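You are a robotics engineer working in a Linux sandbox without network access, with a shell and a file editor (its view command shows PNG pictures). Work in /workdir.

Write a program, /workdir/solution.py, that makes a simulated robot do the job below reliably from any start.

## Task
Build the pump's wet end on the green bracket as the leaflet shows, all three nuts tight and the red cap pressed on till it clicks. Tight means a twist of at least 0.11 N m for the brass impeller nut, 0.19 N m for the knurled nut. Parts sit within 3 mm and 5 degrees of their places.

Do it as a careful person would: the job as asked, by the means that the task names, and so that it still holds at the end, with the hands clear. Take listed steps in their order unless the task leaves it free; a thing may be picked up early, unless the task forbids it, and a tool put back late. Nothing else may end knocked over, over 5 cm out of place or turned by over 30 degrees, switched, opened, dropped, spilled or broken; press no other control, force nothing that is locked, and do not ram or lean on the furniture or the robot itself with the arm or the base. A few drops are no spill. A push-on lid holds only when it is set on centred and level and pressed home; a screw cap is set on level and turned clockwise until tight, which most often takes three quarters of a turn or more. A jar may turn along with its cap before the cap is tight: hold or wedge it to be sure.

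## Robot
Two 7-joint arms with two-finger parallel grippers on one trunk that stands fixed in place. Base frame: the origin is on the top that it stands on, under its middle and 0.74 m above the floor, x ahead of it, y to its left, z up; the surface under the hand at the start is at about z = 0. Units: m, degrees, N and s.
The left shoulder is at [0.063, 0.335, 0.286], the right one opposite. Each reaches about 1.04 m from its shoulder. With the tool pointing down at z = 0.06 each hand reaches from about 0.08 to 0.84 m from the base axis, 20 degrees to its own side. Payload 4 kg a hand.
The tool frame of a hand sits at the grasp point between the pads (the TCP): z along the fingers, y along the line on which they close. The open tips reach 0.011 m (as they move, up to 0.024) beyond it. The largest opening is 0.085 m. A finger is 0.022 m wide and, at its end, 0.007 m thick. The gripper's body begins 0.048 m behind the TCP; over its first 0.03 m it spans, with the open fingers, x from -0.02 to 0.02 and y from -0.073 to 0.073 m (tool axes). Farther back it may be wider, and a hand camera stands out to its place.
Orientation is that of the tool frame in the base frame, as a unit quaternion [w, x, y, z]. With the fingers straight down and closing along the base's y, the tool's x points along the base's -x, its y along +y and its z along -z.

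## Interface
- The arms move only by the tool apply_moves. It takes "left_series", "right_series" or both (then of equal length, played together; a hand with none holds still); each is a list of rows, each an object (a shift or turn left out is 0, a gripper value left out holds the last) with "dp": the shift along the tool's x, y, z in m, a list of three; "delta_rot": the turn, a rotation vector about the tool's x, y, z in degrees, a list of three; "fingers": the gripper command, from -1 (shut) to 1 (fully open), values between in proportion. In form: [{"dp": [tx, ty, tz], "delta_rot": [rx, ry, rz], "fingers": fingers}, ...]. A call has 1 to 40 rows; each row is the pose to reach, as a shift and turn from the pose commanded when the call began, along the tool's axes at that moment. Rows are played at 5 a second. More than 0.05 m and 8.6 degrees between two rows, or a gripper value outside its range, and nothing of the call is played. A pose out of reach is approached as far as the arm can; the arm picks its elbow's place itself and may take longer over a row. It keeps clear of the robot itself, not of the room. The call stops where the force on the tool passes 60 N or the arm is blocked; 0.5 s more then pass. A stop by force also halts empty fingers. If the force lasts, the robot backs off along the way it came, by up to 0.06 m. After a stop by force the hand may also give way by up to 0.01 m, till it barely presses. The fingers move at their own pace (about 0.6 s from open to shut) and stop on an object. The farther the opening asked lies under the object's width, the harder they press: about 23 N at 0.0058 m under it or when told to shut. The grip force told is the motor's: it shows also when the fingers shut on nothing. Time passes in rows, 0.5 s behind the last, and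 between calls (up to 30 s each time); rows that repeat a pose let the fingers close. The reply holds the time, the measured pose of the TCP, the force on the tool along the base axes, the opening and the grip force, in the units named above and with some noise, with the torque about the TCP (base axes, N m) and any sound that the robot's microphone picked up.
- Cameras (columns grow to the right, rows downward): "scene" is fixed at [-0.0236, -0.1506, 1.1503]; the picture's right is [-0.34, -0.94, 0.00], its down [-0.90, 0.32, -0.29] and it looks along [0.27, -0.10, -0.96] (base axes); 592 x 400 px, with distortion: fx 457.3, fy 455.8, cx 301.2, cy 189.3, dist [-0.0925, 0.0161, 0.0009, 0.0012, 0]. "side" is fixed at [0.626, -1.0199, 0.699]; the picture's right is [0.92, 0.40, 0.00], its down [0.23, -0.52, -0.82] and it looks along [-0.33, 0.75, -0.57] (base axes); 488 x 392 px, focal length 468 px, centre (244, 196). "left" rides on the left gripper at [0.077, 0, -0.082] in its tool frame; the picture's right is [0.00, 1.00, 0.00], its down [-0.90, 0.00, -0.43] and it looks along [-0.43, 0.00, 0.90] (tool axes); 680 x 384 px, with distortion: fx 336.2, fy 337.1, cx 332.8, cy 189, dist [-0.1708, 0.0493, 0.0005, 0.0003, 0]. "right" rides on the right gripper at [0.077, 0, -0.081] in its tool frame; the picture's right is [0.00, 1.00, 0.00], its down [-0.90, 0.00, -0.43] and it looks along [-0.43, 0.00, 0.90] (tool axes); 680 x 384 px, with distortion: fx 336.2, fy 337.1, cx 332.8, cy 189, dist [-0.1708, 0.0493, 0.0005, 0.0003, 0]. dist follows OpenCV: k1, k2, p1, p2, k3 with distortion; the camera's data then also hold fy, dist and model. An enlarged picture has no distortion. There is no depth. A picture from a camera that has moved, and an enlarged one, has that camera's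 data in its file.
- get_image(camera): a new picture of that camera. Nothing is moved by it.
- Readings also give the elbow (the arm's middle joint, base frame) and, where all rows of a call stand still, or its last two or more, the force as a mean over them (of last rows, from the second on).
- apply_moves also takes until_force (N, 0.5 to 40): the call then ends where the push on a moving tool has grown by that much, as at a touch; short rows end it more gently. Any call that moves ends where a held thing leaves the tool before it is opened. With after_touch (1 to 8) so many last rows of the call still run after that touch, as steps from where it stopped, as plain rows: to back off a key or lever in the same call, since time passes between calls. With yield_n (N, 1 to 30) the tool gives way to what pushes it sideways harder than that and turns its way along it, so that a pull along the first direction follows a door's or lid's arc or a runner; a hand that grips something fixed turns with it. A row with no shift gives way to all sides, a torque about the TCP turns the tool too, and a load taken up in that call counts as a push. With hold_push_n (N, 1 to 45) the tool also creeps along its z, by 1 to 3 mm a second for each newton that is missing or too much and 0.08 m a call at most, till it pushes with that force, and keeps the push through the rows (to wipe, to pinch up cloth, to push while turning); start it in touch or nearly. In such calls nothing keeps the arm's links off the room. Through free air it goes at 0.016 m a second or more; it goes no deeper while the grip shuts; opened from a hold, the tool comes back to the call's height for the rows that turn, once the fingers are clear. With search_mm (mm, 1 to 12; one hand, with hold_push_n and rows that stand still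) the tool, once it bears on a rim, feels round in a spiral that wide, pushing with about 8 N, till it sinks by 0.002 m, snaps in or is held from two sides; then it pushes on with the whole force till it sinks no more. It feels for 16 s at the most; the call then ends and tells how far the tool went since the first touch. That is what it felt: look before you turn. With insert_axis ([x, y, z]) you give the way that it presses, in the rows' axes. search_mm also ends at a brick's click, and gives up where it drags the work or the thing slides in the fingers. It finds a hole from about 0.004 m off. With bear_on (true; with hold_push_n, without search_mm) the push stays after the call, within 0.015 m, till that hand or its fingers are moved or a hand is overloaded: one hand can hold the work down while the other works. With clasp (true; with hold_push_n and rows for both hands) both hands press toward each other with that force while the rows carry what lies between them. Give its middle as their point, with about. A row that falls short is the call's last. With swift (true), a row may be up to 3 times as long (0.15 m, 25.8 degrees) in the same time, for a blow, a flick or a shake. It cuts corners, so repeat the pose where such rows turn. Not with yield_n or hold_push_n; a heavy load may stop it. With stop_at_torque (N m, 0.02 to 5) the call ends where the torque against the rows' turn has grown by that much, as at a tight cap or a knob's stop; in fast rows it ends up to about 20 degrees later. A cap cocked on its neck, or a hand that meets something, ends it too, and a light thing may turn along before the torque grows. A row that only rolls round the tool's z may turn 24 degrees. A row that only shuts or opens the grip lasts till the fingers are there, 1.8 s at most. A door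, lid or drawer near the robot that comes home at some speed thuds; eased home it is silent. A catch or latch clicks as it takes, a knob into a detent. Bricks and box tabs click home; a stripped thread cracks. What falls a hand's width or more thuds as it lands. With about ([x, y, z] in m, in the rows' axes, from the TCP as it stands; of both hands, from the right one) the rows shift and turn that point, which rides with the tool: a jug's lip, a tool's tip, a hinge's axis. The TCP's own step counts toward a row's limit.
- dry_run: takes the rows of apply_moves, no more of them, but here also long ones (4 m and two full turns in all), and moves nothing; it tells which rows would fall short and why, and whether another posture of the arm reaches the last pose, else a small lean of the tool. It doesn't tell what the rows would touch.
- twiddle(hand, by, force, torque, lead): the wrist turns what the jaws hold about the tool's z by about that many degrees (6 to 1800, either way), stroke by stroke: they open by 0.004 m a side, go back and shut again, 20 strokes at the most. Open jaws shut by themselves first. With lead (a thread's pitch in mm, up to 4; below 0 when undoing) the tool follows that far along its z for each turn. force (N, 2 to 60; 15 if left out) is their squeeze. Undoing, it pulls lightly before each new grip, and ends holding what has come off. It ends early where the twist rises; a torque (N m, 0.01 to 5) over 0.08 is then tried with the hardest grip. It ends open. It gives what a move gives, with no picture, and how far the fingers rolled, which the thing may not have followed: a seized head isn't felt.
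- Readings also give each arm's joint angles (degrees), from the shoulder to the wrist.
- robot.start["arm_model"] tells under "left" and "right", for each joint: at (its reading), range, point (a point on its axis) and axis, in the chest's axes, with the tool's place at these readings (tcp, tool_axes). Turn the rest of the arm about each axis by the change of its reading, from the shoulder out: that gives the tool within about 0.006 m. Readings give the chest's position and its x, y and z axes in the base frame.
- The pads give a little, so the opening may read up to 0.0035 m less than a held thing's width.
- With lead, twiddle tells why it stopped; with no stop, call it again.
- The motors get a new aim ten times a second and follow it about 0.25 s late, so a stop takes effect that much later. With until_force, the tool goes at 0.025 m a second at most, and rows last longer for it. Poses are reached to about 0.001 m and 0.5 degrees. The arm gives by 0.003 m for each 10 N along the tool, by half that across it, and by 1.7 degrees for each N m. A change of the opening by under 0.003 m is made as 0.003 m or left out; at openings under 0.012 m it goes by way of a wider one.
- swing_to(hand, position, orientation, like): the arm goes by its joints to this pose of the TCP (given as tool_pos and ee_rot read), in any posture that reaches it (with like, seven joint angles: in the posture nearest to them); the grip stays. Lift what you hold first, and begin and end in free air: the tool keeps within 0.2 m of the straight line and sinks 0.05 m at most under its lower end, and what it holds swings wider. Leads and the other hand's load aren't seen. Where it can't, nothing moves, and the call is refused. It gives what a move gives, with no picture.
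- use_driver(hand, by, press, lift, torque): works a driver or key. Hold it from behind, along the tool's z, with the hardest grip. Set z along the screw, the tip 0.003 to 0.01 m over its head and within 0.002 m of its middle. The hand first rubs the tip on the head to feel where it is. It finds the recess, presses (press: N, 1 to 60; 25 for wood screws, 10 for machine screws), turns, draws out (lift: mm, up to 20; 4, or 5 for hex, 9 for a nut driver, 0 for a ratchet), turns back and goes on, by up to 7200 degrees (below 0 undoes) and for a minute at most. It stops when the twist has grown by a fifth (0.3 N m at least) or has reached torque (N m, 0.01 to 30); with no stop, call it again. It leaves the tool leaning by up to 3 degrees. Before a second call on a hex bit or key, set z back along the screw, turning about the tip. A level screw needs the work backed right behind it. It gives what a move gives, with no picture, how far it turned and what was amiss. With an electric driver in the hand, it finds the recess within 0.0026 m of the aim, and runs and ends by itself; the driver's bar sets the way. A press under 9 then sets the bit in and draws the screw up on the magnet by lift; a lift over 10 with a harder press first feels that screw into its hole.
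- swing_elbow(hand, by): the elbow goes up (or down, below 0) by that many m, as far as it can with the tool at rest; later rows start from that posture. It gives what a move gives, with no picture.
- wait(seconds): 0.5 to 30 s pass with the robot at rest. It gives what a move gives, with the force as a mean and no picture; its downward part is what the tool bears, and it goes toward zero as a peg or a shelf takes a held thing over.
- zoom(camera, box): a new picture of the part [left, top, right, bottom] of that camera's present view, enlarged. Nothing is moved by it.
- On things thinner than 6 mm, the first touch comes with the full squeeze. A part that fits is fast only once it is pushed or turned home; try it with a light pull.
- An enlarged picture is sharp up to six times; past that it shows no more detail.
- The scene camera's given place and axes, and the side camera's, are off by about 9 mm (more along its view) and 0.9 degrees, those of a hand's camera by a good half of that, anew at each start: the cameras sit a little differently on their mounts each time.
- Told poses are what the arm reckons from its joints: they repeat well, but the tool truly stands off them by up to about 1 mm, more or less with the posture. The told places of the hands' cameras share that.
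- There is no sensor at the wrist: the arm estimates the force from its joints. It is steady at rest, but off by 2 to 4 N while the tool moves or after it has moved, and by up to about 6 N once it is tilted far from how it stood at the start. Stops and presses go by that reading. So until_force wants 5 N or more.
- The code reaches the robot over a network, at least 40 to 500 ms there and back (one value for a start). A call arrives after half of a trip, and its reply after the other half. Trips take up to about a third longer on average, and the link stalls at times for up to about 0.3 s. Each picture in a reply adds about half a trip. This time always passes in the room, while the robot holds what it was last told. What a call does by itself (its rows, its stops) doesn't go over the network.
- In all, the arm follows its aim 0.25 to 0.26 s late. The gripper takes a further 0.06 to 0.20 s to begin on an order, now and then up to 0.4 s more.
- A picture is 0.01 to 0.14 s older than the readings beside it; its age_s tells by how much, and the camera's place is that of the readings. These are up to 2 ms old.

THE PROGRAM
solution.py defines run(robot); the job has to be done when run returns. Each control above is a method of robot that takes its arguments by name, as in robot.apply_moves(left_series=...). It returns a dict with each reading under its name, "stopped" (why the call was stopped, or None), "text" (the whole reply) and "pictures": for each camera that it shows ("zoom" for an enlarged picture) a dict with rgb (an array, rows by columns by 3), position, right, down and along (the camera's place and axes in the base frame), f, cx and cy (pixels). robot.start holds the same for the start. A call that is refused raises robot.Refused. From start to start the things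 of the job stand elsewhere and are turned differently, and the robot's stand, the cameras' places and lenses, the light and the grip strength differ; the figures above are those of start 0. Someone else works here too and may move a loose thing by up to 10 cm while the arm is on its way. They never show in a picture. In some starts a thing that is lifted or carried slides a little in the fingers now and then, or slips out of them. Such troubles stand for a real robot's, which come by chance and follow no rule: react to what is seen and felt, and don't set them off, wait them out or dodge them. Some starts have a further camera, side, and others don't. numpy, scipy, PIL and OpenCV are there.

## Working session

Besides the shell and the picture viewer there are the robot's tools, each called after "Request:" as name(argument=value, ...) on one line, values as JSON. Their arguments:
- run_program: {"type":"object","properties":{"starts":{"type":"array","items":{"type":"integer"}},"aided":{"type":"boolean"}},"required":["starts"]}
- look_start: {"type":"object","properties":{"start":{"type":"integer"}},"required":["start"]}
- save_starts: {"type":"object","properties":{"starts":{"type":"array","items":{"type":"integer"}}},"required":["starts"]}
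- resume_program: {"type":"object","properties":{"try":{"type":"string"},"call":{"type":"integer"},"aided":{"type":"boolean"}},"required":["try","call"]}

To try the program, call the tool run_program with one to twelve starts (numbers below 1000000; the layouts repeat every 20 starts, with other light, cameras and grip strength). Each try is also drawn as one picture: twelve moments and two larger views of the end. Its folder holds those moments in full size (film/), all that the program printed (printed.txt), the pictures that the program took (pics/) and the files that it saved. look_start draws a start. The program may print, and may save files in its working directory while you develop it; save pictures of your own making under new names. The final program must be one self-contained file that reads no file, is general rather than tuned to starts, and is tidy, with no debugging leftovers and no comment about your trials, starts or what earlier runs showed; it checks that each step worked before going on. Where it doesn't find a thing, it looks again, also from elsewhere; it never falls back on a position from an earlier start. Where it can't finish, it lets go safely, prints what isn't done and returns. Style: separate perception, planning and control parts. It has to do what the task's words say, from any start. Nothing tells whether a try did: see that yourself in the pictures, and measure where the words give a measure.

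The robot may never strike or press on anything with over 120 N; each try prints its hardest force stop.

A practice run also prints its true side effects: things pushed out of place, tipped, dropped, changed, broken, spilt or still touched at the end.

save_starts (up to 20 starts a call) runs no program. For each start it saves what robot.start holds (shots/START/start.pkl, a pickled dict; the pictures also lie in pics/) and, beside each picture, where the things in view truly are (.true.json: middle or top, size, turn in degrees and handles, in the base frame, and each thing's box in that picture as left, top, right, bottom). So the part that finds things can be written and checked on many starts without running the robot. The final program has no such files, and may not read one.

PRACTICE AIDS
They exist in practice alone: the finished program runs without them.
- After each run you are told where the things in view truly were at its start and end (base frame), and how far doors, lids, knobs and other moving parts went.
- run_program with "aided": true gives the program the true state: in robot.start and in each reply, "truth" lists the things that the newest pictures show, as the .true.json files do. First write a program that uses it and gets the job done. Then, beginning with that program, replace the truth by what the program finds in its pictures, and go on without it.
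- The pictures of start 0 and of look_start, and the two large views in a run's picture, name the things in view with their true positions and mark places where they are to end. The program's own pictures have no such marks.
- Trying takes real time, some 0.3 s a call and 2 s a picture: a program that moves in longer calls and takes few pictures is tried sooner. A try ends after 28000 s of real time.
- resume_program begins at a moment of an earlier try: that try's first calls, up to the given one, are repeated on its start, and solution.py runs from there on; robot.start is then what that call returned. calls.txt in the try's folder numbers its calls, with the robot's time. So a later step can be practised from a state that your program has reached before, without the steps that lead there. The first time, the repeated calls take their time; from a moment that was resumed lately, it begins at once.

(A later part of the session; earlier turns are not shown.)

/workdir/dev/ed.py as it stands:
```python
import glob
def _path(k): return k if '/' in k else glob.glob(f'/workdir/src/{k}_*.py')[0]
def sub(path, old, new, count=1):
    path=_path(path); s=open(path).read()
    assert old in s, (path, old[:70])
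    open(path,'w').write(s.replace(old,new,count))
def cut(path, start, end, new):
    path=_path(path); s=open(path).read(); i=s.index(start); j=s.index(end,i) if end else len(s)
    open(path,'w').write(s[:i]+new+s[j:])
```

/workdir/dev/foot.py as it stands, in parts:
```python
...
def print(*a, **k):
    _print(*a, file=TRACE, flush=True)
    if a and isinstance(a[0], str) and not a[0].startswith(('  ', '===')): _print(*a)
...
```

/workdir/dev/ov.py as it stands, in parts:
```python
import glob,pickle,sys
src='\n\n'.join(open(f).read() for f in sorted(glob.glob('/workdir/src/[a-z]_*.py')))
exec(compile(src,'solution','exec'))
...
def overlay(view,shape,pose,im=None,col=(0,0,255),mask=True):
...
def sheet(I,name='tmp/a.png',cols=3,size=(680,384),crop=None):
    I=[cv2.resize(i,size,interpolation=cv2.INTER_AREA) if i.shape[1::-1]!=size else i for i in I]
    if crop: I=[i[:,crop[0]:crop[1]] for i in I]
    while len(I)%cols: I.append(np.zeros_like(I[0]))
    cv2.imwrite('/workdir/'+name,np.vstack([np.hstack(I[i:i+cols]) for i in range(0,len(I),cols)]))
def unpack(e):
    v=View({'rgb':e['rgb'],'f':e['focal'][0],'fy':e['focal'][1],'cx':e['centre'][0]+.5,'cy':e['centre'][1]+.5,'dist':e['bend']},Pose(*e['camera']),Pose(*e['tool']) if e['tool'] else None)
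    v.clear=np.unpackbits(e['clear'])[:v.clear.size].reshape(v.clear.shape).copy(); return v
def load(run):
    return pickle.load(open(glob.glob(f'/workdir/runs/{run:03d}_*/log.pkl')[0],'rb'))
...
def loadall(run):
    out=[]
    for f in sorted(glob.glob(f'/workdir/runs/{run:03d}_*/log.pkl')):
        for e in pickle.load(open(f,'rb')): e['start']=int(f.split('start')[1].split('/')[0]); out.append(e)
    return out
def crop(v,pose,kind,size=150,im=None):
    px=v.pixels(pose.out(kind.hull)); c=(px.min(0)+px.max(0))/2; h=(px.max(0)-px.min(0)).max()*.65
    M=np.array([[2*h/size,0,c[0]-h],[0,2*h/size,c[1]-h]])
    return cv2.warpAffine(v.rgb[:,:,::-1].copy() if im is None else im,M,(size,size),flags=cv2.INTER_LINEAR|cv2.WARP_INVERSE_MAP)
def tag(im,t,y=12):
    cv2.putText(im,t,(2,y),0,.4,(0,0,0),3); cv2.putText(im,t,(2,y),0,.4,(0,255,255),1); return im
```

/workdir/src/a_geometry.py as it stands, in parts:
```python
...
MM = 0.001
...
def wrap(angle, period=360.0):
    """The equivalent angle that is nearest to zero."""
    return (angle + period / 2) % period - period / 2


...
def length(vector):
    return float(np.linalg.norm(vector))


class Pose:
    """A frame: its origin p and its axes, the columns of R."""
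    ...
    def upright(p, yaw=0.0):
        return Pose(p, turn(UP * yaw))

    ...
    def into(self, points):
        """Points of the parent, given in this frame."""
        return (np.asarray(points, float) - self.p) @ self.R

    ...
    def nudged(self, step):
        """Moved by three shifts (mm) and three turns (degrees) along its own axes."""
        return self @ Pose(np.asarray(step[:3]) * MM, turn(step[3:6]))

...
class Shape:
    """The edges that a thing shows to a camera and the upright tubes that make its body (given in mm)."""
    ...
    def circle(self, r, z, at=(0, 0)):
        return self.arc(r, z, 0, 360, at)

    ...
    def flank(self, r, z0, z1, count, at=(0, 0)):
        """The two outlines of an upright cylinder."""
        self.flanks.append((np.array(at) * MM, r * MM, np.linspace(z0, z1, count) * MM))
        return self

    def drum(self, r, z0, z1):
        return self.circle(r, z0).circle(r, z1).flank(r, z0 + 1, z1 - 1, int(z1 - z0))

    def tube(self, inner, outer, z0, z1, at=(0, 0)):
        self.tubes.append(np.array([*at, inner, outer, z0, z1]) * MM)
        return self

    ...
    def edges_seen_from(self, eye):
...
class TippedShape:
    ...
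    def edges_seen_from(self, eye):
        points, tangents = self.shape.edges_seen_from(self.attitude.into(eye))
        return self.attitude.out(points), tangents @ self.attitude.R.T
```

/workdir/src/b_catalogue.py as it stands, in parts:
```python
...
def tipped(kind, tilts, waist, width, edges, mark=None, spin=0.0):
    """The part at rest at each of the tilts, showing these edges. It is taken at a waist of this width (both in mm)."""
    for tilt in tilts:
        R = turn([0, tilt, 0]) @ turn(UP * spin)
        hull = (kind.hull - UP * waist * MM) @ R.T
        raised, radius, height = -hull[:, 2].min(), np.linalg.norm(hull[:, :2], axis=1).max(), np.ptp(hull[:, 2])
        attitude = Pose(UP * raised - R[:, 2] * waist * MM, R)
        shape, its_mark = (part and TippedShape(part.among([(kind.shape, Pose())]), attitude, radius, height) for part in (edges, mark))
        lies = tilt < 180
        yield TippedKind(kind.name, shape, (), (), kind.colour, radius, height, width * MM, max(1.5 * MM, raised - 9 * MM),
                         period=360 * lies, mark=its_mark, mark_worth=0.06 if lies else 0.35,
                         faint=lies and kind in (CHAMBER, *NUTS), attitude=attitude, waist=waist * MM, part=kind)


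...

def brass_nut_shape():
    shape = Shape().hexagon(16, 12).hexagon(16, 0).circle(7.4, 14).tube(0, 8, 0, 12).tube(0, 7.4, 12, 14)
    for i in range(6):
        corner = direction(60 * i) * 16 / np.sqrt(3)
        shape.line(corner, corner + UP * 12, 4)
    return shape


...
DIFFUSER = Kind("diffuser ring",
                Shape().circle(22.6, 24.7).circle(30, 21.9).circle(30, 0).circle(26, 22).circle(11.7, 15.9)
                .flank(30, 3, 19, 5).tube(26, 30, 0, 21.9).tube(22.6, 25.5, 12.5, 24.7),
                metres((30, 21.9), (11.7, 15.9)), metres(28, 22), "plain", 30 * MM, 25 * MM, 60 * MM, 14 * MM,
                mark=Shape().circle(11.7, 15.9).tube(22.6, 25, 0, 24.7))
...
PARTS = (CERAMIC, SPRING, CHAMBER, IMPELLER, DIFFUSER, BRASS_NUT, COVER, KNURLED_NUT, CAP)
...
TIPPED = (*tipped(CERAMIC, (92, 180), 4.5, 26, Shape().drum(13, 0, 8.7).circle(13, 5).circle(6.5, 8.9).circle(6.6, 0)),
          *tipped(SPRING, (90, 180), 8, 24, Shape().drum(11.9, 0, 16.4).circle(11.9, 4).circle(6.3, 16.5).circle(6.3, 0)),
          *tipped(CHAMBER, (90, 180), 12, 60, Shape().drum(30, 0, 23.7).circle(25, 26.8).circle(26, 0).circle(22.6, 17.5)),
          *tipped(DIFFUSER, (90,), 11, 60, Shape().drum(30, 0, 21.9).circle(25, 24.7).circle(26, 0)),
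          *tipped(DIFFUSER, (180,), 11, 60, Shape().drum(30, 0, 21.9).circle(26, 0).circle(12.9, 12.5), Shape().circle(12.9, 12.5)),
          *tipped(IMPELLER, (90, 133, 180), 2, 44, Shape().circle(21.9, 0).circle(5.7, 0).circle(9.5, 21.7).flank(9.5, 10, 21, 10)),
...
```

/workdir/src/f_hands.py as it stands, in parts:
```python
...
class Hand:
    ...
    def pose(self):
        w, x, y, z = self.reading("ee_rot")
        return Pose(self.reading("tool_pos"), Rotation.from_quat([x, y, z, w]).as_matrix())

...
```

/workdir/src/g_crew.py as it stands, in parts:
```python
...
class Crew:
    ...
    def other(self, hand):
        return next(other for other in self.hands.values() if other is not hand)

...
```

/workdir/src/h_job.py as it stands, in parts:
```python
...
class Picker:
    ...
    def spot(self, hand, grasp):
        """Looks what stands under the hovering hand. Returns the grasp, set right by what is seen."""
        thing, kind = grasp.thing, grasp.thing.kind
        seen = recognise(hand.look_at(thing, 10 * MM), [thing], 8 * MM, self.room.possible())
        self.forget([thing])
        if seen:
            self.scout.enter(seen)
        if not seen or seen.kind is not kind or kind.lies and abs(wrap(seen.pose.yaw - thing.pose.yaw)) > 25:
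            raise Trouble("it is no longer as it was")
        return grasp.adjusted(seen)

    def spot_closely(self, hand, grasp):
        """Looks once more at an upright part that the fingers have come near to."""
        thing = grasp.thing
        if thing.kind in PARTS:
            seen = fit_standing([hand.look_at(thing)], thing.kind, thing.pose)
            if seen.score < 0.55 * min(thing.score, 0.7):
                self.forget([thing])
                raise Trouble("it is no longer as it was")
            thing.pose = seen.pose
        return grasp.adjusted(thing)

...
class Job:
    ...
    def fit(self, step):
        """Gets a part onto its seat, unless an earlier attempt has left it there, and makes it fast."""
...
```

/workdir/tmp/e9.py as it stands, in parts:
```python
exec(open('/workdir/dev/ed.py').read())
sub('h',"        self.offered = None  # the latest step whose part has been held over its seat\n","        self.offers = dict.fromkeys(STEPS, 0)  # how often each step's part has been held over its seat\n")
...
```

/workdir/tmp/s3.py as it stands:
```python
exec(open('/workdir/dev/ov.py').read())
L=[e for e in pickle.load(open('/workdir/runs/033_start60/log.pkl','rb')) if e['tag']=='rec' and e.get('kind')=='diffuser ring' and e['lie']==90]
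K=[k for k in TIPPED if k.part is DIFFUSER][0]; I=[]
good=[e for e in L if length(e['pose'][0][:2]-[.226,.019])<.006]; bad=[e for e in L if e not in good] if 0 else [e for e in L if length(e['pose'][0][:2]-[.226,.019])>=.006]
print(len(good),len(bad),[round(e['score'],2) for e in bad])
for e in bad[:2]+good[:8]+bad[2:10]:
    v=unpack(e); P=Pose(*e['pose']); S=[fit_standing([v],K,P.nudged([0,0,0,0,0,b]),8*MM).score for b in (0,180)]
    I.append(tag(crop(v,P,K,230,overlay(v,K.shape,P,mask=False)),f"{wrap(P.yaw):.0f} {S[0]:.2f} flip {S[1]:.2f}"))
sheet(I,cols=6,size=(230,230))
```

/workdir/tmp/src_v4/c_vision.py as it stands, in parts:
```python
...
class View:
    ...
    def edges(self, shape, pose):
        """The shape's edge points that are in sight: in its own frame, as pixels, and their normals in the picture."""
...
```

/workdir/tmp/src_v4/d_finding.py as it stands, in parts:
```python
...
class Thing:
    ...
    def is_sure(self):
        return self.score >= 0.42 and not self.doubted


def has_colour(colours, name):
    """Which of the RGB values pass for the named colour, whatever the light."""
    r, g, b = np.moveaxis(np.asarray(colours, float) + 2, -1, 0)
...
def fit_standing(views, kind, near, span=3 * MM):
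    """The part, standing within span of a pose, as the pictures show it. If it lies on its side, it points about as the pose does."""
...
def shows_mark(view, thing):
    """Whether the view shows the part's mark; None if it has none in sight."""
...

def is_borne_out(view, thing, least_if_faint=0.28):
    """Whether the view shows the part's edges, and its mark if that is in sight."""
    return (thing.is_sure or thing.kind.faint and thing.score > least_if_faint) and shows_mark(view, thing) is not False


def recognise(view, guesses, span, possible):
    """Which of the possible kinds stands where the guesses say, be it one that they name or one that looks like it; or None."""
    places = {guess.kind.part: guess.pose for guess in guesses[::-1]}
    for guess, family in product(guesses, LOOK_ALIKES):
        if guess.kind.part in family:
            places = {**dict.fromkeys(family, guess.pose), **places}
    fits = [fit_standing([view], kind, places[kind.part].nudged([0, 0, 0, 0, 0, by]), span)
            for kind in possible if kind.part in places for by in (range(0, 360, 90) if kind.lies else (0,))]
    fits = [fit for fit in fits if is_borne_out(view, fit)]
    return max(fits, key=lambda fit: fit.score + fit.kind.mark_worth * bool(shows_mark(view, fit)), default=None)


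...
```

```bash
cd /workdir; cp -r src tmp/src_v5; python tmp/s3.py; grep -a -n "=== step" runs/033_start60/trace.txt
```

```text
139 38 [0.77, 0.63, 0.63, 0.43, 0.43, 0.43, 0.43, 0.42, 0.64, 0.43, 0.44, 0.62, 0.44, 0.43, 0.42, 0.43, 0.44, 0.69, 0.6, 0.64, 0.7, 0.55, 0.59, 0.46, 0.5, 0.58, 0.66, 0.54, 0.58, 0.54, 0.69, 0.69, 0.45, 0.43, 0.42, 0.42, 0.48, 0.57]
45:=== step 0 ceramic seal ring call 64 real 81
73:=== step 1 spring seal call 95 real 122
100:=== step 2 seal chamber call 121 real 152
124:=== step 3 impeller call 144 real 175
145:=== step 4 diffuser ring call 164 real 198
190:=== step 5 impeller call 211 real 246
213:=== step 6 diffuser ring call 233 real 270
```

View /workdir/tmp/a.png

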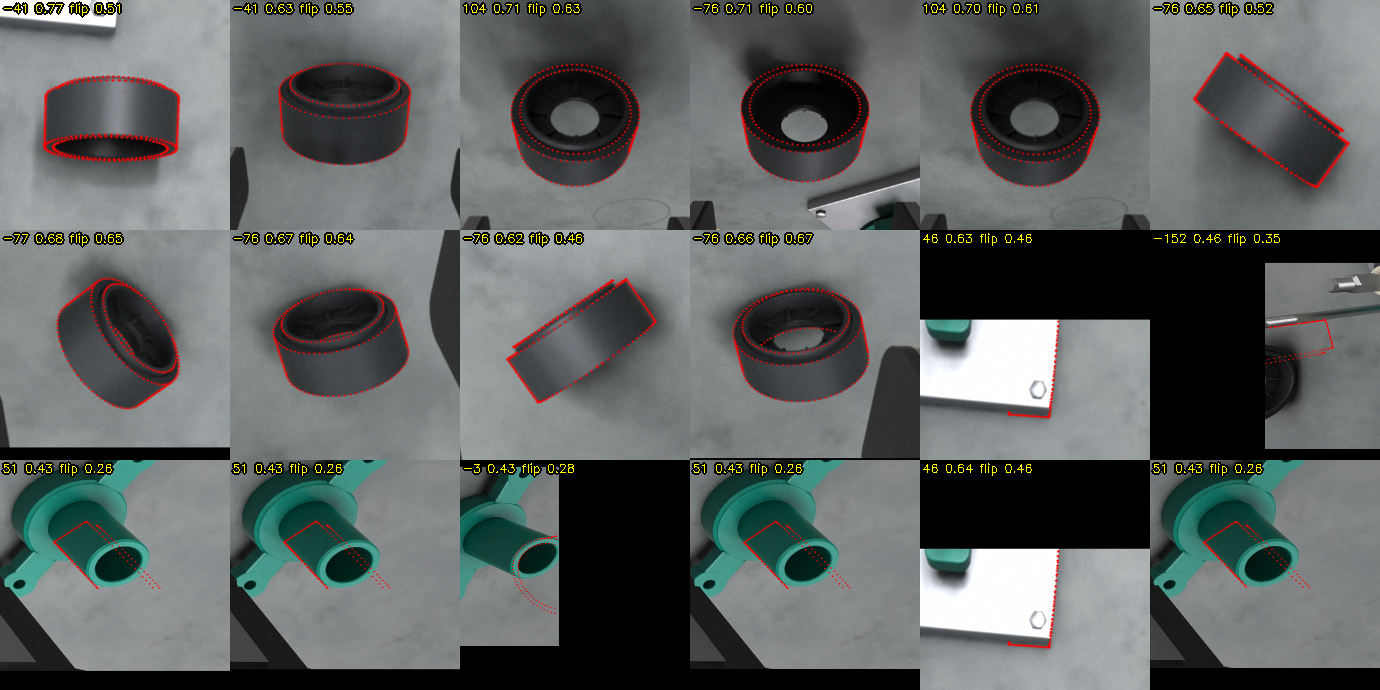

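```bash
cd /workdir; cat > tmp/e.py <<'EOF'
exec(open('/workdir/dev/ed.py').read())
sub('b','''          *tipped(DIFFUSER, (90,), 11, 60, Shape().drum(30, 0, 21.9).circle(25, 24.7).circle(26, 0)),
''','''          *tipped(DIFFUSER, (90,), 11, 60, Shape().drum(30, 0, 21.9).circle(25, 24.7).circle(26, 0).circle(11.7, 15.9).tube(12, 26, 12.5, 15.9)),
''')
EOF
python tmp/e.py; python tmp/s3.py
```

```text
139 38 [0.77, 0.63, 0.63, 0.43, 0.43, 0.43, 0.43, 0.42, 0.64, 0.43, 0.44, 0.62, 0.44, 0.43, 0.42, 0.43, 0.44, 0.69, 0.6, 0.64, 0.7, 0.55, 0.59, 0.46, 0.5, 0.58, 0.66, 0.54, 0.58, 0.54, 0.69, 0.69, 0.45, 0.43, 0.42, 0.42, 0.48, 0.57]
```

View /workdir/tmp/a.png

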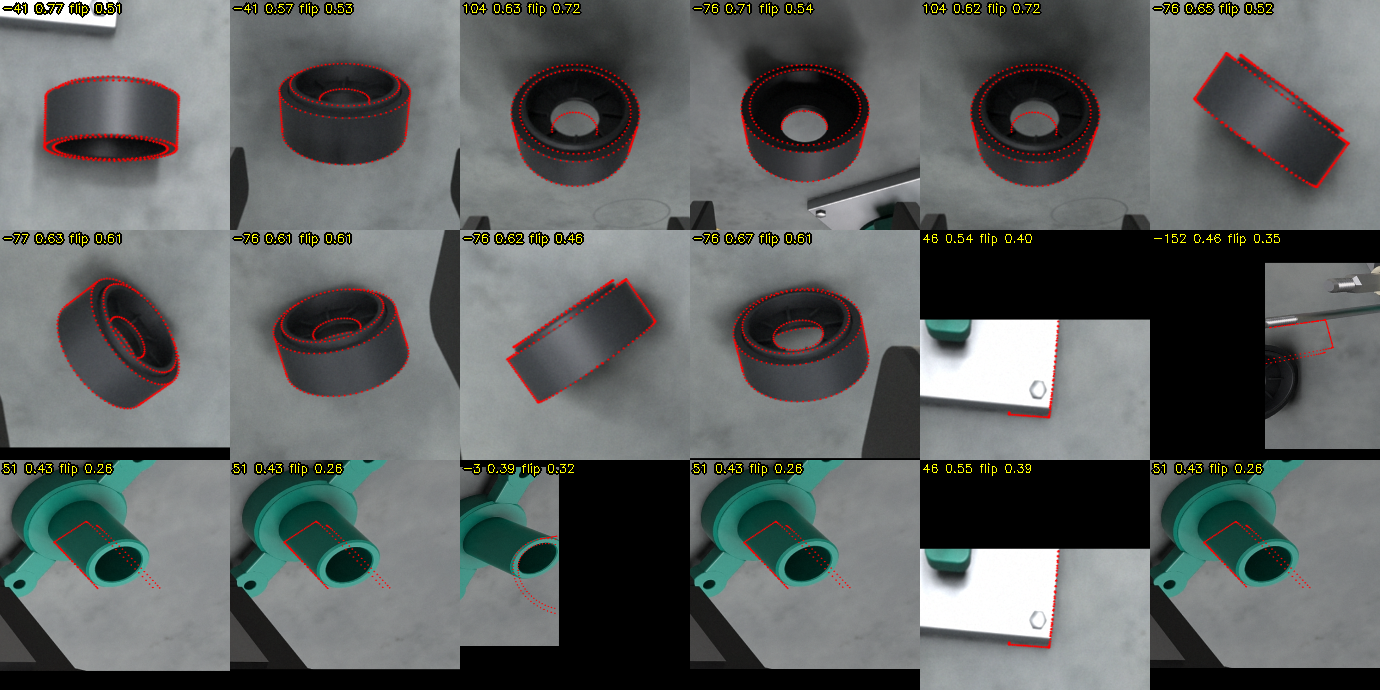

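```bash
cd /workdir; cat > tmp/s4.py <<'EOF'
exec(open('/workdir/dev/ov.py').read())
L=[e for e in pickle.load(open('/workdir/runs/033_start60/log.pkl','rb')) if e['tag']=='rec' and e.get('kind')=='diffuser ring' and e['lie']==90]
good=[e for e in L if length(e['pose'][0][:2]-[.226,.019])<.006]
seen=[];G=[]
for e in good:
    c=np.array(e['camera'][0])
    if all(length(c-s)>.02 for s in seen): seen.append(c); G.append(e)
print(len(G))
base=lambda: Shape().drum(30, 0, 21.9).circle(26, 0).tube(12, 26, 12.5, 15.9)
V={'a':base().circle(25, 24.7).circle(11.7, 15.9),
   'b':base().circle(25, 24.7).circle(11.7, 15.9).circle(22.6,24.7),
   'c':base().circle(25.3, 24.7).circle(11.7, 15.9).circle(22.6,24.7).circle(12.9,12.5),
   'd':base().circle(25.5, 24.3).circle(11.7, 15.9).flank(25.5,22.2,24.2,5),
   'e':base().circle(25, 24.7).circle(22.6,24.7)}
for n,s in V.items():
    K=next(tipped(DIFFUSER,(90,),11,60,s)); R=[]
    for e in G:
        v=unpack(e); P=Pose.upright([.226,.019,0],-76)
        R.append([fit_standing([v],K,P.nudged([0,0,0,0,0,b]),8*MM).score for b in (0,180)])
    R=np.array(R); print(n,'true',R[:,0],'\n  margin',R[:,0]-R[:,1])
EOF
python tmp/s4.py
```

```text
37
a true [0.74 0.71 0.65 0.63 0.62 0.61 0.68 0.62 0.52 0.62 0.62 0.65 0.71 0.71 0.69 0.75 0.61 0.6  0.68 0.74 0.65 0.71 0.63 0.59 0.63 0.67 0.66 0.7  0.65 0.64 0.63 0.64 0.69
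 0.71 0.67 0.75 0.73] 
  margin [ 0.11  0.17  0.13  0.02  0.01  0.15  0.08 -0.02  0.13  0.09  0.14  0.11  0.05  0.17  0.06  0.07  0.01  0.03  0.01  0.25  0.14  0.17  0.12  0.14  0.15  0.04  0.03  0.18
 -0.02  0.15  0.14  0.02  0.24  0.28  0.1   0.1   0.2 ]
b true [0.71 0.71 0.72 0.61 0.6  0.69 0.67 0.65 0.55 0.67 0.65 0.7  0.71 0.71 0.69 0.71 0.62 0.64 0.67 0.74 0.68 0.71 0.62 0.59 0.7  0.67 0.65 0.7  0.66 0.68 0.64 0.64 0.69
 0.71 0.67 0.71 0.74] 
  margin [0.08 0.25 0.21 0.02 0.01 0.23 0.08 0.01 0.16 0.14 0.17 0.16 0.05 0.15 0.08 0.14 0.04 0.06 0.   0.26 0.17 0.24 0.1  0.17 0.22 0.06 0.03 0.23 0.01 0.19 0.15 0.02 0.18
 0.22 0.17 0.06 0.15]
c true [0.72 0.71 0.71 0.61 0.6  0.68 0.66 0.65 0.55 0.66 0.64 0.69 0.73 0.7  0.68 0.69 0.62 0.63 0.69 0.73 0.67 0.71 0.63 0.59 0.69 0.68 0.65 0.7  0.7  0.67 0.63 0.63 0.67
 0.7  0.66 0.73 0.73] 
  margin [0.17 0.23 0.2  0.06 0.05 0.22 0.14 0.03 0.16 0.14 0.16 0.16 0.23 0.14 0.11 0.19 0.07 0.07 0.1  0.25 0.16 0.24 0.18 0.18 0.21 0.14 0.13 0.23 0.12 0.18 0.14 0.06 0.16
 0.21 0.18 0.17 0.14]
d true [0.75 0.71 0.58 0.63 0.62 0.5  0.7  0.6  0.43 0.6  0.55 0.64 0.75 0.63 0.72 0.78 0.63 0.62 0.73 0.71 0.61 0.71 0.64 0.59 0.53 0.71 0.71 0.71 0.7  0.6  0.59 0.64 0.66
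 0.68 0.67 0.8  0.69] 
  margin [ 0.13  0.18  0.1   0.03  0.01  0.07  0.09 -0.04  0.06  0.05  0.12  0.08  0.09  0.12  0.08  0.1   0.03  0.03  0.06  0.19  0.1   0.15  0.12  0.13  0.09  0.08  0.09  0.18
  0.02  0.1   0.11  0.01  0.19  0.2   0.1   0.15  0.08]
e true [0.68 0.71 0.72 0.65 0.64 0.69 0.68 0.69 0.55 0.67 0.65 0.7  0.7  0.71 0.71 0.71 0.65 0.65 0.68 0.74 0.68 0.71 0.61 0.59 0.7  0.67 0.66 0.7  0.68 0.68 0.64 0.67 0.69
 0.71 0.68 0.68 0.74] 
  margin [-0.02  0.17  0.21  0.03  0.01  0.23  0.04  0.05  0.16  0.14  0.17  0.16 -0.04  0.15  0.05  0.07  0.04  0.08 -0.06  0.26  0.17  0.23  0.02  0.16  0.22 -0.   -0.04  0.21
 -0.04  0.19  0.15  0.02  0.18  0.22  0.14 -0.05  0.15]
```

```bash
cd /workdir; cat > tmp/e.py <<'EOF'
exec(open('/workdir/dev/ed.py').read())
sub('b','''          *tipped(DIFFUSER, (90,), 11, 60, Shape().drum(30, 0, 21.9).circle(25, 24.7).circle(26, 0).circle(11.7, 15.9).tube(12, 26, 12.5, 15.9)),
''','''          *tipped(DIFFUSER, (90,), 11, 60, casing_flank(21.9, 24.7).circle(11.7, 15.9).circle(12.9, 12.5).tube(12, 26, 12.5, 15.9)),
''')
sub('b','''Shape().drum(30, 0, 23.7).circle(25, 26.8).circle(26, 0).circle(22.6, 17.5)),''','''casing_flank(23.7, 26.8).circle(22.6, 17.5)),''')
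sub('b','''def brass_nut_shape():''','''def casing_flank(shoulder, top):
    """The wall of a casing and the spigot on it."""
    return Shape().drum(30, 0, shoulder).circle(26, 0).circle(25.3, top).circle(22.6, top)


def brass_nut_shape():''')
sub('d','''        return self.score >= 0.42 and not self.doubted
''','''        return self.score >= 0.42 and not self.doubted

    def rests_like(self, other):
        return self.kind is other.kind and not (self.kind.lies and abs(wrap(self.pose.yaw - other.pose.yaw)) > 25)
''')
sub('d','''    fits = [fit for fit in fits if is_borne_out(view, fit)]
    return max(fits, key=lambda fit: fit.score + fit.kind.mark_worth * bool(shows_mark(view, fit)), default=None)
''','''
    def merit(fit):
        lies_as_before = fit.kind.lies and fit.rests_like(guesses[0])
        return fit.score + fit.kind.mark_worth * bool(shows_mark(view, fit)) + 0.07 * lies_as_before
    return max((fit for fit in fits if is_in_plain_sight(view, fit) and is_borne_out(view, fit)), key=merit, default=None)
''')
sub('d','''def is_borne_out(''','''def is_in_plain_sight(view, thing):
    """Whether most of the edges that face the camera are in the picture and not hidden by other things."""
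    facing, _ = thing.kind.shape.edges_seen_from(thing.pose.into(view.camera.p))
    return len(view.edges(thing.kind.shape, thing.pose)[0]) > 0.6 * len(facing)


def is_borne_out(''')
sub('h','''        thing, kind = grasp.thing, grasp.thing.kind
        seen = recognise(''','''        thing = grasp.thing
        seen = recognise(''')
sub('h','''        if not seen or seen.kind is not kind or kind.lies and abs(wrap(seen.pose.yaw - thing.pose.yaw)) > 25:''','''        if not (seen and seen.rests_like(thing)):''')
EOF
python tmp/e.py; python tmp/t7.py
cat > tmp/s5.py <<'EOF'
exec(open('/workdir/dev/ov.py').read()); I=[]; n=0; S=[]
for e in loadall(33):
    if e['tag']!='rec' or 'kind' not in e: continue
    k=next(k for k in PARTS+TIPPED if k.name==e['kind'] and round(k.attitude.tilt)==e['lie']); v=unpack(e); p=Pose(*e['pose'])
    f=len(v.edges(k.shape,p)[0])/len(k.shape.edges_seen_from(p.into(v.camera.p))[0]); n+=1
    if f<.8: S.append((f,tag(tag(crop(v,p,k,150,overlay(v,k.shape,p)),f"{e['start']} {k.name[:7]}{e['lie']}"),f"f{f:.2f} s{e['score']:.2f}",26)))
S.sort(key=lambda s:-s[0]); print(n,len(S)); sheet([s[1] for s in S[:54]],cols=9,size=(150,150))
EOF
python tmp/s5.py
```

```text
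[(('ceramic seal ring', 0, 0), 57), (('ceramic seal ring', 0, None), 2), (('ceramic seal ring', 1, 180), 4), (('diffuser ring', 0, 0), 95), (('diffuser ring', 0, 180), 5), (('diffuser ring', 1, 180), 4), (('impeller', 1, 180), 2), (('red cap', 1, 180), 2), (('seal chamber', 0, 0), 33), (('seal chamber', 1, 180), 4), (('spring seal', 0, 0), 64), (('spring seal', 1, 180), 13)]
503 41
```

View /workdir/tmp/a.png

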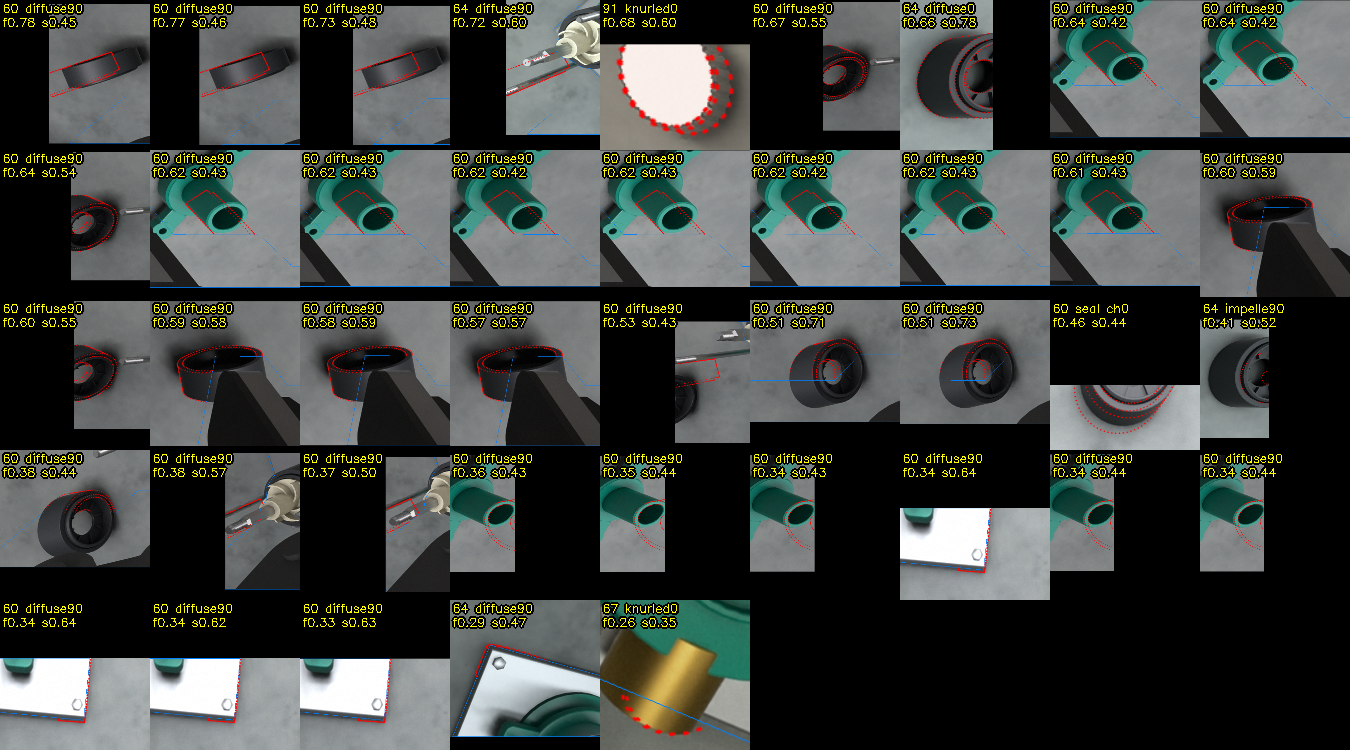

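```bash
cd /workdir; sed -i 's/> 0.6 \* len(facing)/> 0.65 * len(facing)/' src/d_finding.py
sed -i "s#glob.glob('/workdir/src/\[a-z\]_\*.py')#glob.glob(__import__('os').environ.get('SRC','/workdir/src')+'/[a-z]_*.py')#" dev/ov.py
(SRC=/workdir/tmp/src_v5 python tmp/t7.py > tmp/old.txt &) ; sleep 1; python tmp/t7.py; sleep 5; cat tmp/old.txt; grep -a -h "left the fingers" runs/0{2,3}*/printed.txt | sort | uniq -c; ls -d runs/0{2,3}* | wc -l
```

```text
[(('ceramic seal ring', 0, 0), 57), (('ceramic seal ring', 0, None), 2), (('ceramic seal ring', 1, 180), 4), (('diffuser ring', 0, 0), 95), (('diffuser ring', 0, 180), 5), (('diffuser ring', 1, 180), 4), (('impeller', 1, 180), 2), (('red cap', 1, 180), 2), (('seal chamber', 0, 0), 33), (('seal chamber', 1, 180), 4), (('spring seal', 0, 0), 64), (('spring seal', 1, 180), 13)]
      1 Trouble with the brass nut: the brass nut left the fingers.
      4 Trouble with the ceramic seal ring: it left the fingers.
      2 Trouble with the diffuser ring: it left the fingers.
      7 Trouble with the diffuser ring: the diffuser ring left the fingers.
      2 Trouble with the impeller: it left the fingers.
      5 Trouble with the impeller: the impeller left the fingers.
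      6 Trouble with the knurled nut: the knurled nut left the fingers.
      2 Trouble with the seal chamber: the seal chamber left the fingers.
      3 Trouble with the spring seal: it left the fingers.
      1 Trouble with the spring seal: the spring seal left the fingers.
40
```

View /workdir/tmp/a.png

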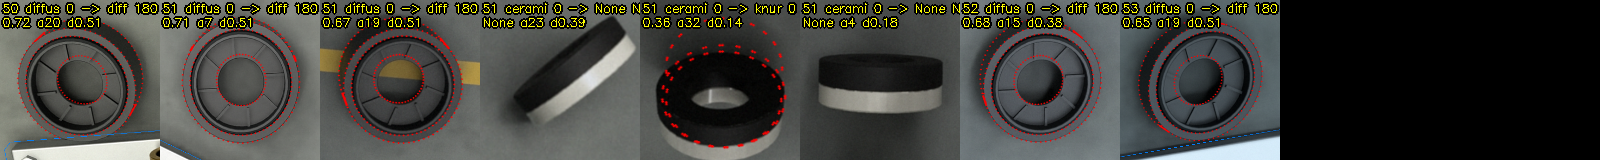

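```bash
cd /workdir; sleep 20; cat tmp/old.txt; cat > tmp/s6.py <<'EOF'
exec(open('/workdir/dev/ov.py').read())
U=[k for k in TIPPED if k.part is DIFFUSER and not k.lies][0]
def test(s,v,p,down):
    a,b=(fit_standing([v],k,p,4*MM) for k in (DIFFUSER,U))
    ang=round(np.degrees(np.arctan2(length((v.camera.p-p.p)[:2]),v.camera.p[2])))
    m=[shows_mark(v,t) for t in (a,b)]
    if down or a.score-b.score<.16: print(s,down,f"a{ang} d{v.camera.p[2]:.2f} up {a.score:.2f} down {b.score:.2f}",m)
for e in loadall(26)+loadall(21):
    if e['tag']=='rec' and e.get('kind')=='diffuser ring' and e.get('lie',0)==0: test(e['start'],unpack(e),Pose(*e['pose']),0)
for e in loadall(26):
    if e['tag']=='rec' and e['start']==52 and length(e['guesses'][0][1][0][:2]-[.077,-.261])<.003: test(52,unpack(e),Pose([.073,-.25,0]),1)
for e in loadall(24)+loadall(25):
    if e['tag']=='tip' and e['truth'] and e['truth']['tilt']>170 and e['kind']=='diffuser ring': test(0,unpack(e),Pose(np.array(e['truth']['centre'])*[1,1,0]),1)
for r in (27,28,33):
  for e in loadall(r):
    if e['tag']=='rec' and e.get('kind')=='diffuser ring' and e.get('lie',0)==180: test(e['start'],unpack(e),Pose(*e['pose']),2)
EOF
python tmp/s6.py
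```

```text
50 0 a38 d0.51 up 0.81 down 0.69 [True, False]
50 0 a20 d0.51 up 0.79 down 0.72 [True, True]
50 0 a36 d0.40 up 0.75 down 0.63 [True, False]
50 0 a26 d0.16 up 0.66 down 0.52 [True, False]
50 0 a25 d0.18 up 0.76 down 0.61 [True, False]
51 0 a7 d0.51 up 0.81 down 0.71 [True, True]
51 0 a19 d0.51 up 0.75 down 0.67 [True, True]
52 0 a36 d0.50 up 0.79 down 0.64 [True, False]
52 0 a33 d0.50 up 0.79 down 0.64 [True, False]
52 0 a28 d0.40 up 0.78 down 0.67 [True, False]
52 0 a15 d0.38 up 0.73 down 0.68 [True, True]
52 0 a24 d0.17 up 0.73 down 0.57 [True, False]
52 0 a33 d0.40 up 0.77 down 0.63 [True, False]
53 0 a52 d0.51 up 0.83 down 0.75 [True, False]
53 0 a19 d0.51 up 0.72 down 0.65 [True, True]
42 0 a35 d0.49 up 0.79 down 0.65 [True, False]
42 0 a34 d0.49 up 0.77 down 0.61 [True, False]
43 0 a36 d0.50 up 0.79 down 0.68 [True, False]
43 0 a42 d0.13 up 0.73 down 0.59 [True, False]
44 0 a34 d0.50 up 0.80 down 0.67 [True, False]
44 0 a41 d0.50 up 0.81 down 0.68 [True, False]
44 0 a30 d0.13 up 0.69 down 0.56 [True, False]
47 0 a46 d0.51 up 0.83 down 0.75 [True, False]
47 0 a33 d0.51 up 0.81 down 0.69 [True, False]
47 0 a17 d0.19 up 0.78 down 0.62 [True, False]
47 0 a24 d0.18 up 0.74 down 0.59 [True, False]
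48 0 a38 d0.52 up 0.81 down 0.70 [True, False]
48 0 a26 d0.50 up 0.73 down 0.66 [True, False]
48 0 a24 d0.17 up 0.74 down 0.59 [True, False]
52 1 a41 d0.40 up 0.42 down 0.57 [False, True]
52 1 a40 d0.40 up 0.43 down 0.58 [False, True]
0 1 a10 d0.20 up 0.47 down 0.71 [True, True]
0 1 a25 d0.15 up 0.30 down 0.63 [True, True]
63 2 a15 d0.37 up 0.51 down 0.72 [True, True]
63 2 a32 d0.39 up 0.43 down 0.57 [False, True]
63 2 a47 d0.10 up 0.35 down 0.62 [False, True]
```

```bash
cd /workdir; cat > tmp/e.py <<'EOF'
exec(open('/workdir/dev/ed.py').read())
sub('b','''        lies = tilt < 180
''','''        lies = tilt < 180
        mark_worth = 0.06 if lies else kind.mark_worth if kind is DIFFUSER else 0.35
''')
sub('b','mark_worth=0.06 if lies else 0.35,','mark_worth=mark_worth,')
EOF
python tmp/e.py; python tmp/t7.py; grep -a -n -B3 -A12 "does not go down" runs/033_start77/trace.txt | cut -c1-260
```

```text
[(('ceramic seal ring', 0, 0), 57), (('ceramic seal ring', 0, None), 2), (('ceramic seal ring', 1, 180), 4), (('diffuser ring', 0, 0), 100), (('diffuser ring', 1, 180), 4), (('impeller', 1, 180), 2), (('red cap', 1, 180), 2), (('seal chamber', 0, 0), 33), (('seal chamber', 1, 180), 4), (('spring seal', 0, 0), 64), (('spring seal', 1, 180), 13)]
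491-  #503 t=1150.4 apply l n=5 {'until_force': 7} p=[334.5, 94.6, 156.5] yaw=-110.4 F=[-0.9, -1.9, 1.2] w=24.0 q=[41, 19, 0, 115, 0, 46, -110] {'stopped': 'stopped in row 3 (left hand): the force on the tool changed by as much as was asked; the commanded pose
492-  #504 t=1151.5 apply l n=1  p=[334.7, 95.0, 157.0] yaw=-110.2 F=[-0.4, -1.7, 1.1] w=24.0 q=[41, 19, 0, 115, 0, 46, -110] 
493-  #505 t=1152.6 apply l n=1  p=[335.7, 95.4, 173.2] yaw=-110.2 F=[-0.4, 0.4, -0.6] w=24.0 q=[41, 17, 1, 114, 0, 49, -110] 
494:Trouble with the knurled nut: it does not go down.
495-  #506 t=1154.1 apply l n=3  p=[334.9, 95.8, 200.2] yaw=-110.2 F=[0.2, -0.5, -1.5] w=24.0 q=[41, 14, 1, 111, 0, 54, -110] 
496-  #508 t=1161.3 apply l n=29  p=[174.4, -94.3, 48.1] yaw=120.3 F=[-1.1, 0.2, 1.6] w=24.0 q=[60, 40, -22, 108, 25, 35, -38] 
497-  #509 t=1163.4 apply l n=6 {'until_force': 6} p=[175.5, -94.3, 28.5] yaw=120.3 F=[0.4, -0.8, 1.8] w=24.0 q=[61, 42, -20, 108, 27, 32, -39] {'stopped': 'stopped in row 6 (left hand): the force on the tool changed by as much as was asked; the commanded pose
498-  #510 t=1164.5 apply l n=1  p=[175.6, -94.2, 28.5] yaw=120.3 F=[0.9, -0.8, 1.3] w=24.0 q=[61, 42, -20, 109, 27, 32, -39] 
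499-  #511 t=1166.0 apply l n=2  p=[175.7, -94.2, 28.4] yaw=120.3 F=[1.1, -0.6, 1.0] w=33.3 q=[61, 42, -20, 109, 27, 32, -39] 
500-  #512 t=1167.3 apply l n=2  p=[175.5, -93.6, 83.5] yaw=120.1 F=[0.5, -1.3, 0.0] w=33.3 q=[58, 36, -24, 107, 23, 40, -36] 
501-  #514 t=1170.8 apply l n=7  p=[174.8, -92.4, 83.7] yaw=134.1 F=[0.0, -0.4, 1.1] w=37.2 q=[60, 36, -21, 106, 18, 42, -46] 
502-  recognise [('knurl', 1.0)] [174.0, -93.0] -> knurled nut [176.0, -93.7, -0.1] yaw=-58.2 tilt=0.0 s=0.64  | true-est [-0.0, -0.3, 0.6] tilt 0
503-  take left lean=0 yaw=134 cost=15 suits=True
504-  scan 1 0.1 s; missing {}
505-  #517 t=1173.6 apply l n=3  p=[176.7, -93.5, 46.9] yaw=134.1 F=[-1.0, 0.3, 1.1] w=37.2 q=[62, 40, -18, 107, 20, 36, -47] 
506-  close knurled nut [175.8, -93.2, -0.3] yaw=-58.4 tilt=0.0 s=0.64  | true-est [0.2, -0.8, 0.8] tilt 0
```

```bash
cd /workdir; grep -a -n "Trouble\|recognise\|=== step\|take " runs/033_start64/trace.txt | sed -n '/step 4/,/step 7/p' | cut -c1-230 | head -60
```

```text
137:=== step 4 diffuser ring call 140 real 152
139:  recognise [('diffu', 0.8)] [457.0, -202.0] -> None  | true-est [-8.2, -78.2, 1.8] tilt 0
140:Trouble with the diffuser ring: it is no longer as it was.
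144:  recognise [('diffu', 1.07), ('diffu', 0.82)] [454.0, -278.0] -> diffuser ring [450.2, -278.4, -1.4] yaw=0.0 tilt=0.0 s=0.81  | true-est [-1.2, -1.6, 1.9] tilt 0
145:  recognise [('diffu', 0.48)] [385.0, 21.0] -> None  | true-est [-267.0, -82.9, 0.5] tilt 0
146:  recognise [('diffu', 0.26)] [347.0, -487.0] -> None  | true-est [101.7, 207.0, 0.5] tilt 0
147:  recognise [('diffu', 0.18)] [334.0, -483.0] -> None  | true-est [115.4, 202.5, 0.5] tilt 0
148:  recognise [('diffu', 0.18)] [195.0, -487.0] -> None  | true-est [253.7, 206.6, 0.5] tilt 0
149:  recognise [('diffu', 0.16)] [251.0, -487.0] -> diffuser ring90 [244.4, -502.7, 0.0] yaw=142.6 tilt=0.0 s=0.51  | true-est [204.6, 222.7, -17.0] tilt 0
152:  recognise [('diffu', 0.82)] [118.0, -62.0] -> diffuser ring [118.0, -61.1, -1.1] yaw=0.0 tilt=0.0 s=0.70  | true-est [-0.0, -0.9, 1.6] tilt 0
153:  take left lean=0 yaw=150 cost=27 suits=True
172:=== step 5 impeller call 178 real 197
174:  recognise [('impel', 0.88)] [474.0, 85.0] -> impeller [474.0, 85.4, -1.3] yaw=37.6 tilt=0.0 s=0.82  | true-est [-1.0, -1.4, 1.3] tilt 0
175:  take left lean=0 yaw=38 cost=23 suits=True
185:Trouble with the impeller: the impeller left the fingers.
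189:  recognise [('impel', 0.87), ('impel', 0.78)] [439.0, 116.0] -> impeller [439.1, 114.9, -1.0] yaw=32.3 tilt=0.0 s=0.88  | true-est [-0.1, -1.9, 1.0] tilt 0
190:  recognise [('impel', 0.69), ('knurl', 0.31)] [443.0, -268.0] -> impeller90 [446.3, -278.8, 0.0] yaw=-77.0 tilt=0.0 s=0.52  | true-est [-7.3, 391.8, -10.9] tilt 0
191:  recognise [('knurl', 0.37)] [283.0, 38.0] -> None  | true-est [167.4, 128.7, 0.5] tilt 0
194:  recognise [('impel', 0.86)] [198.0, 385.0] -> impeller [198.3, 385.1, -0.2] yaw=20.8 tilt=0.0 s=0.83  | true-est [0.7, -1.1, 0.2] tilt 0
195:  take left lean=-30 yaw=-159 cost=87 suits=False
209:  recognise [('impel', 1.0)] [369.0, 413.0] -> impeller [368.7, 413.6, -0.6] yaw=15.4 tilt=0.0 s=0.79  | true-est [1.3, -0.6, 0.6] tilt 0
210:  take left lean=0 yaw=-165 cost=8 suits=True
228:=== step 6 diffuser ring call 237 real 252
242:  recognise [('diffu', 0.51)] [244.0, -503.0] -> None  | true-est [204.6, 222.7, -17.0] tilt 0
243:Trouble with the diffuser ring: it is no longer as it was.
246:  recognise [('diffu', 0.33), ('diffu', 0.32)] [210.0, -491.0] -> None  | true-est [238.7, 210.7, 0.5] tilt 0
247:  recognise [('knurl', 0.3), ('knurl', 0.29)] [136.0, -503.0] -> None  | true-est [120.3, 308.4, 0.5] tilt 0
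250:  recognise [('impel', 0.83), ('diffu', 0.78)] [438.0, 112.0] -> impeller [438.4, 112.7, -0.3] yaw=32.0 tilt=0.0 s=0.85  | true-est [0.6, 0.3, 0.3] tilt 0
251:  recognise [('diffu', 0.39)] [432.0, -289.0] -> None  | true-est [17.2, 8.8, 0.5] tilt 0
252:  recognise [('diffu', 0.22)] [273.0, 40.0] -> None  | true-est [48.2, 160.1, 58.5] tilt 0
258:  recognise [('diffu', 0.29)] [275.0, 39.0] -> None  | true-est [45.7, 161.2, 58.5] tilt 0
259:  recognise [('diffu', 0.25)] [359.0, 329.0] -> diffuser ring90 [354.0, 328.0, 0.0] yaw=162.8 tilt=0.0 s=0.60  | true-est [-33.0, -128.0, 41.0] tilt 0
262:  recognise [('diffu', 0.6)] [354.0, 328.0] -> None  | true-est [-33.0, -128.0, 41.0] tilt 0
263:Trouble with the diffuser ring: it is no longer as it was.
266:  recognise [('knurl', 0.29)] [303.0, 75.0] -> None  | true-est [147.1, 91.5, 0.5] tilt 0
267:  recognise [('diffu', 0.16)] [378.0, 284.0] -> diffuser ring90 [371.1, 271.3, 0.0] yaw=-179.9 tilt=0.0 s=0.47  | true-est [-50.1, -71.3, 41.0] tilt 0
270:  recognise [('diffu', 0.47)] [371.0, 271.0] -> None  | true-est [-50.1, -71.3, 41.0] tilt 0
271:Trouble with the diffuser ring: it is no longer as it was.
274:  recognise [('diffu', 0.84), ('diffu', 0.46)] [447.0, -270.0] -> diffuser ring [450.7, -278.6, -0.9] yaw=0.0 tilt=0.0 s=0.78  | true-est [-1.7, -1.4, 1.4] tilt 0
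275:  recognise [('knurl', 0.39)] [282.0, 38.0] -> None  | true-est [168.0, 129.2, 0.5] tilt 0
281:  recognise [('diffu', 0.78)] [451.0, -279.0] -> diffuser ring [449.3, -279.5, -0.6] yaw=0.0 tilt=0.0 s=0.75  | true-est [-0.3, -0.5, 1.1] tilt 0
282:  take right lean=0 yaw=-30 cost=21 suits=True
310:=== step 7 impeller call 341 real 368
```

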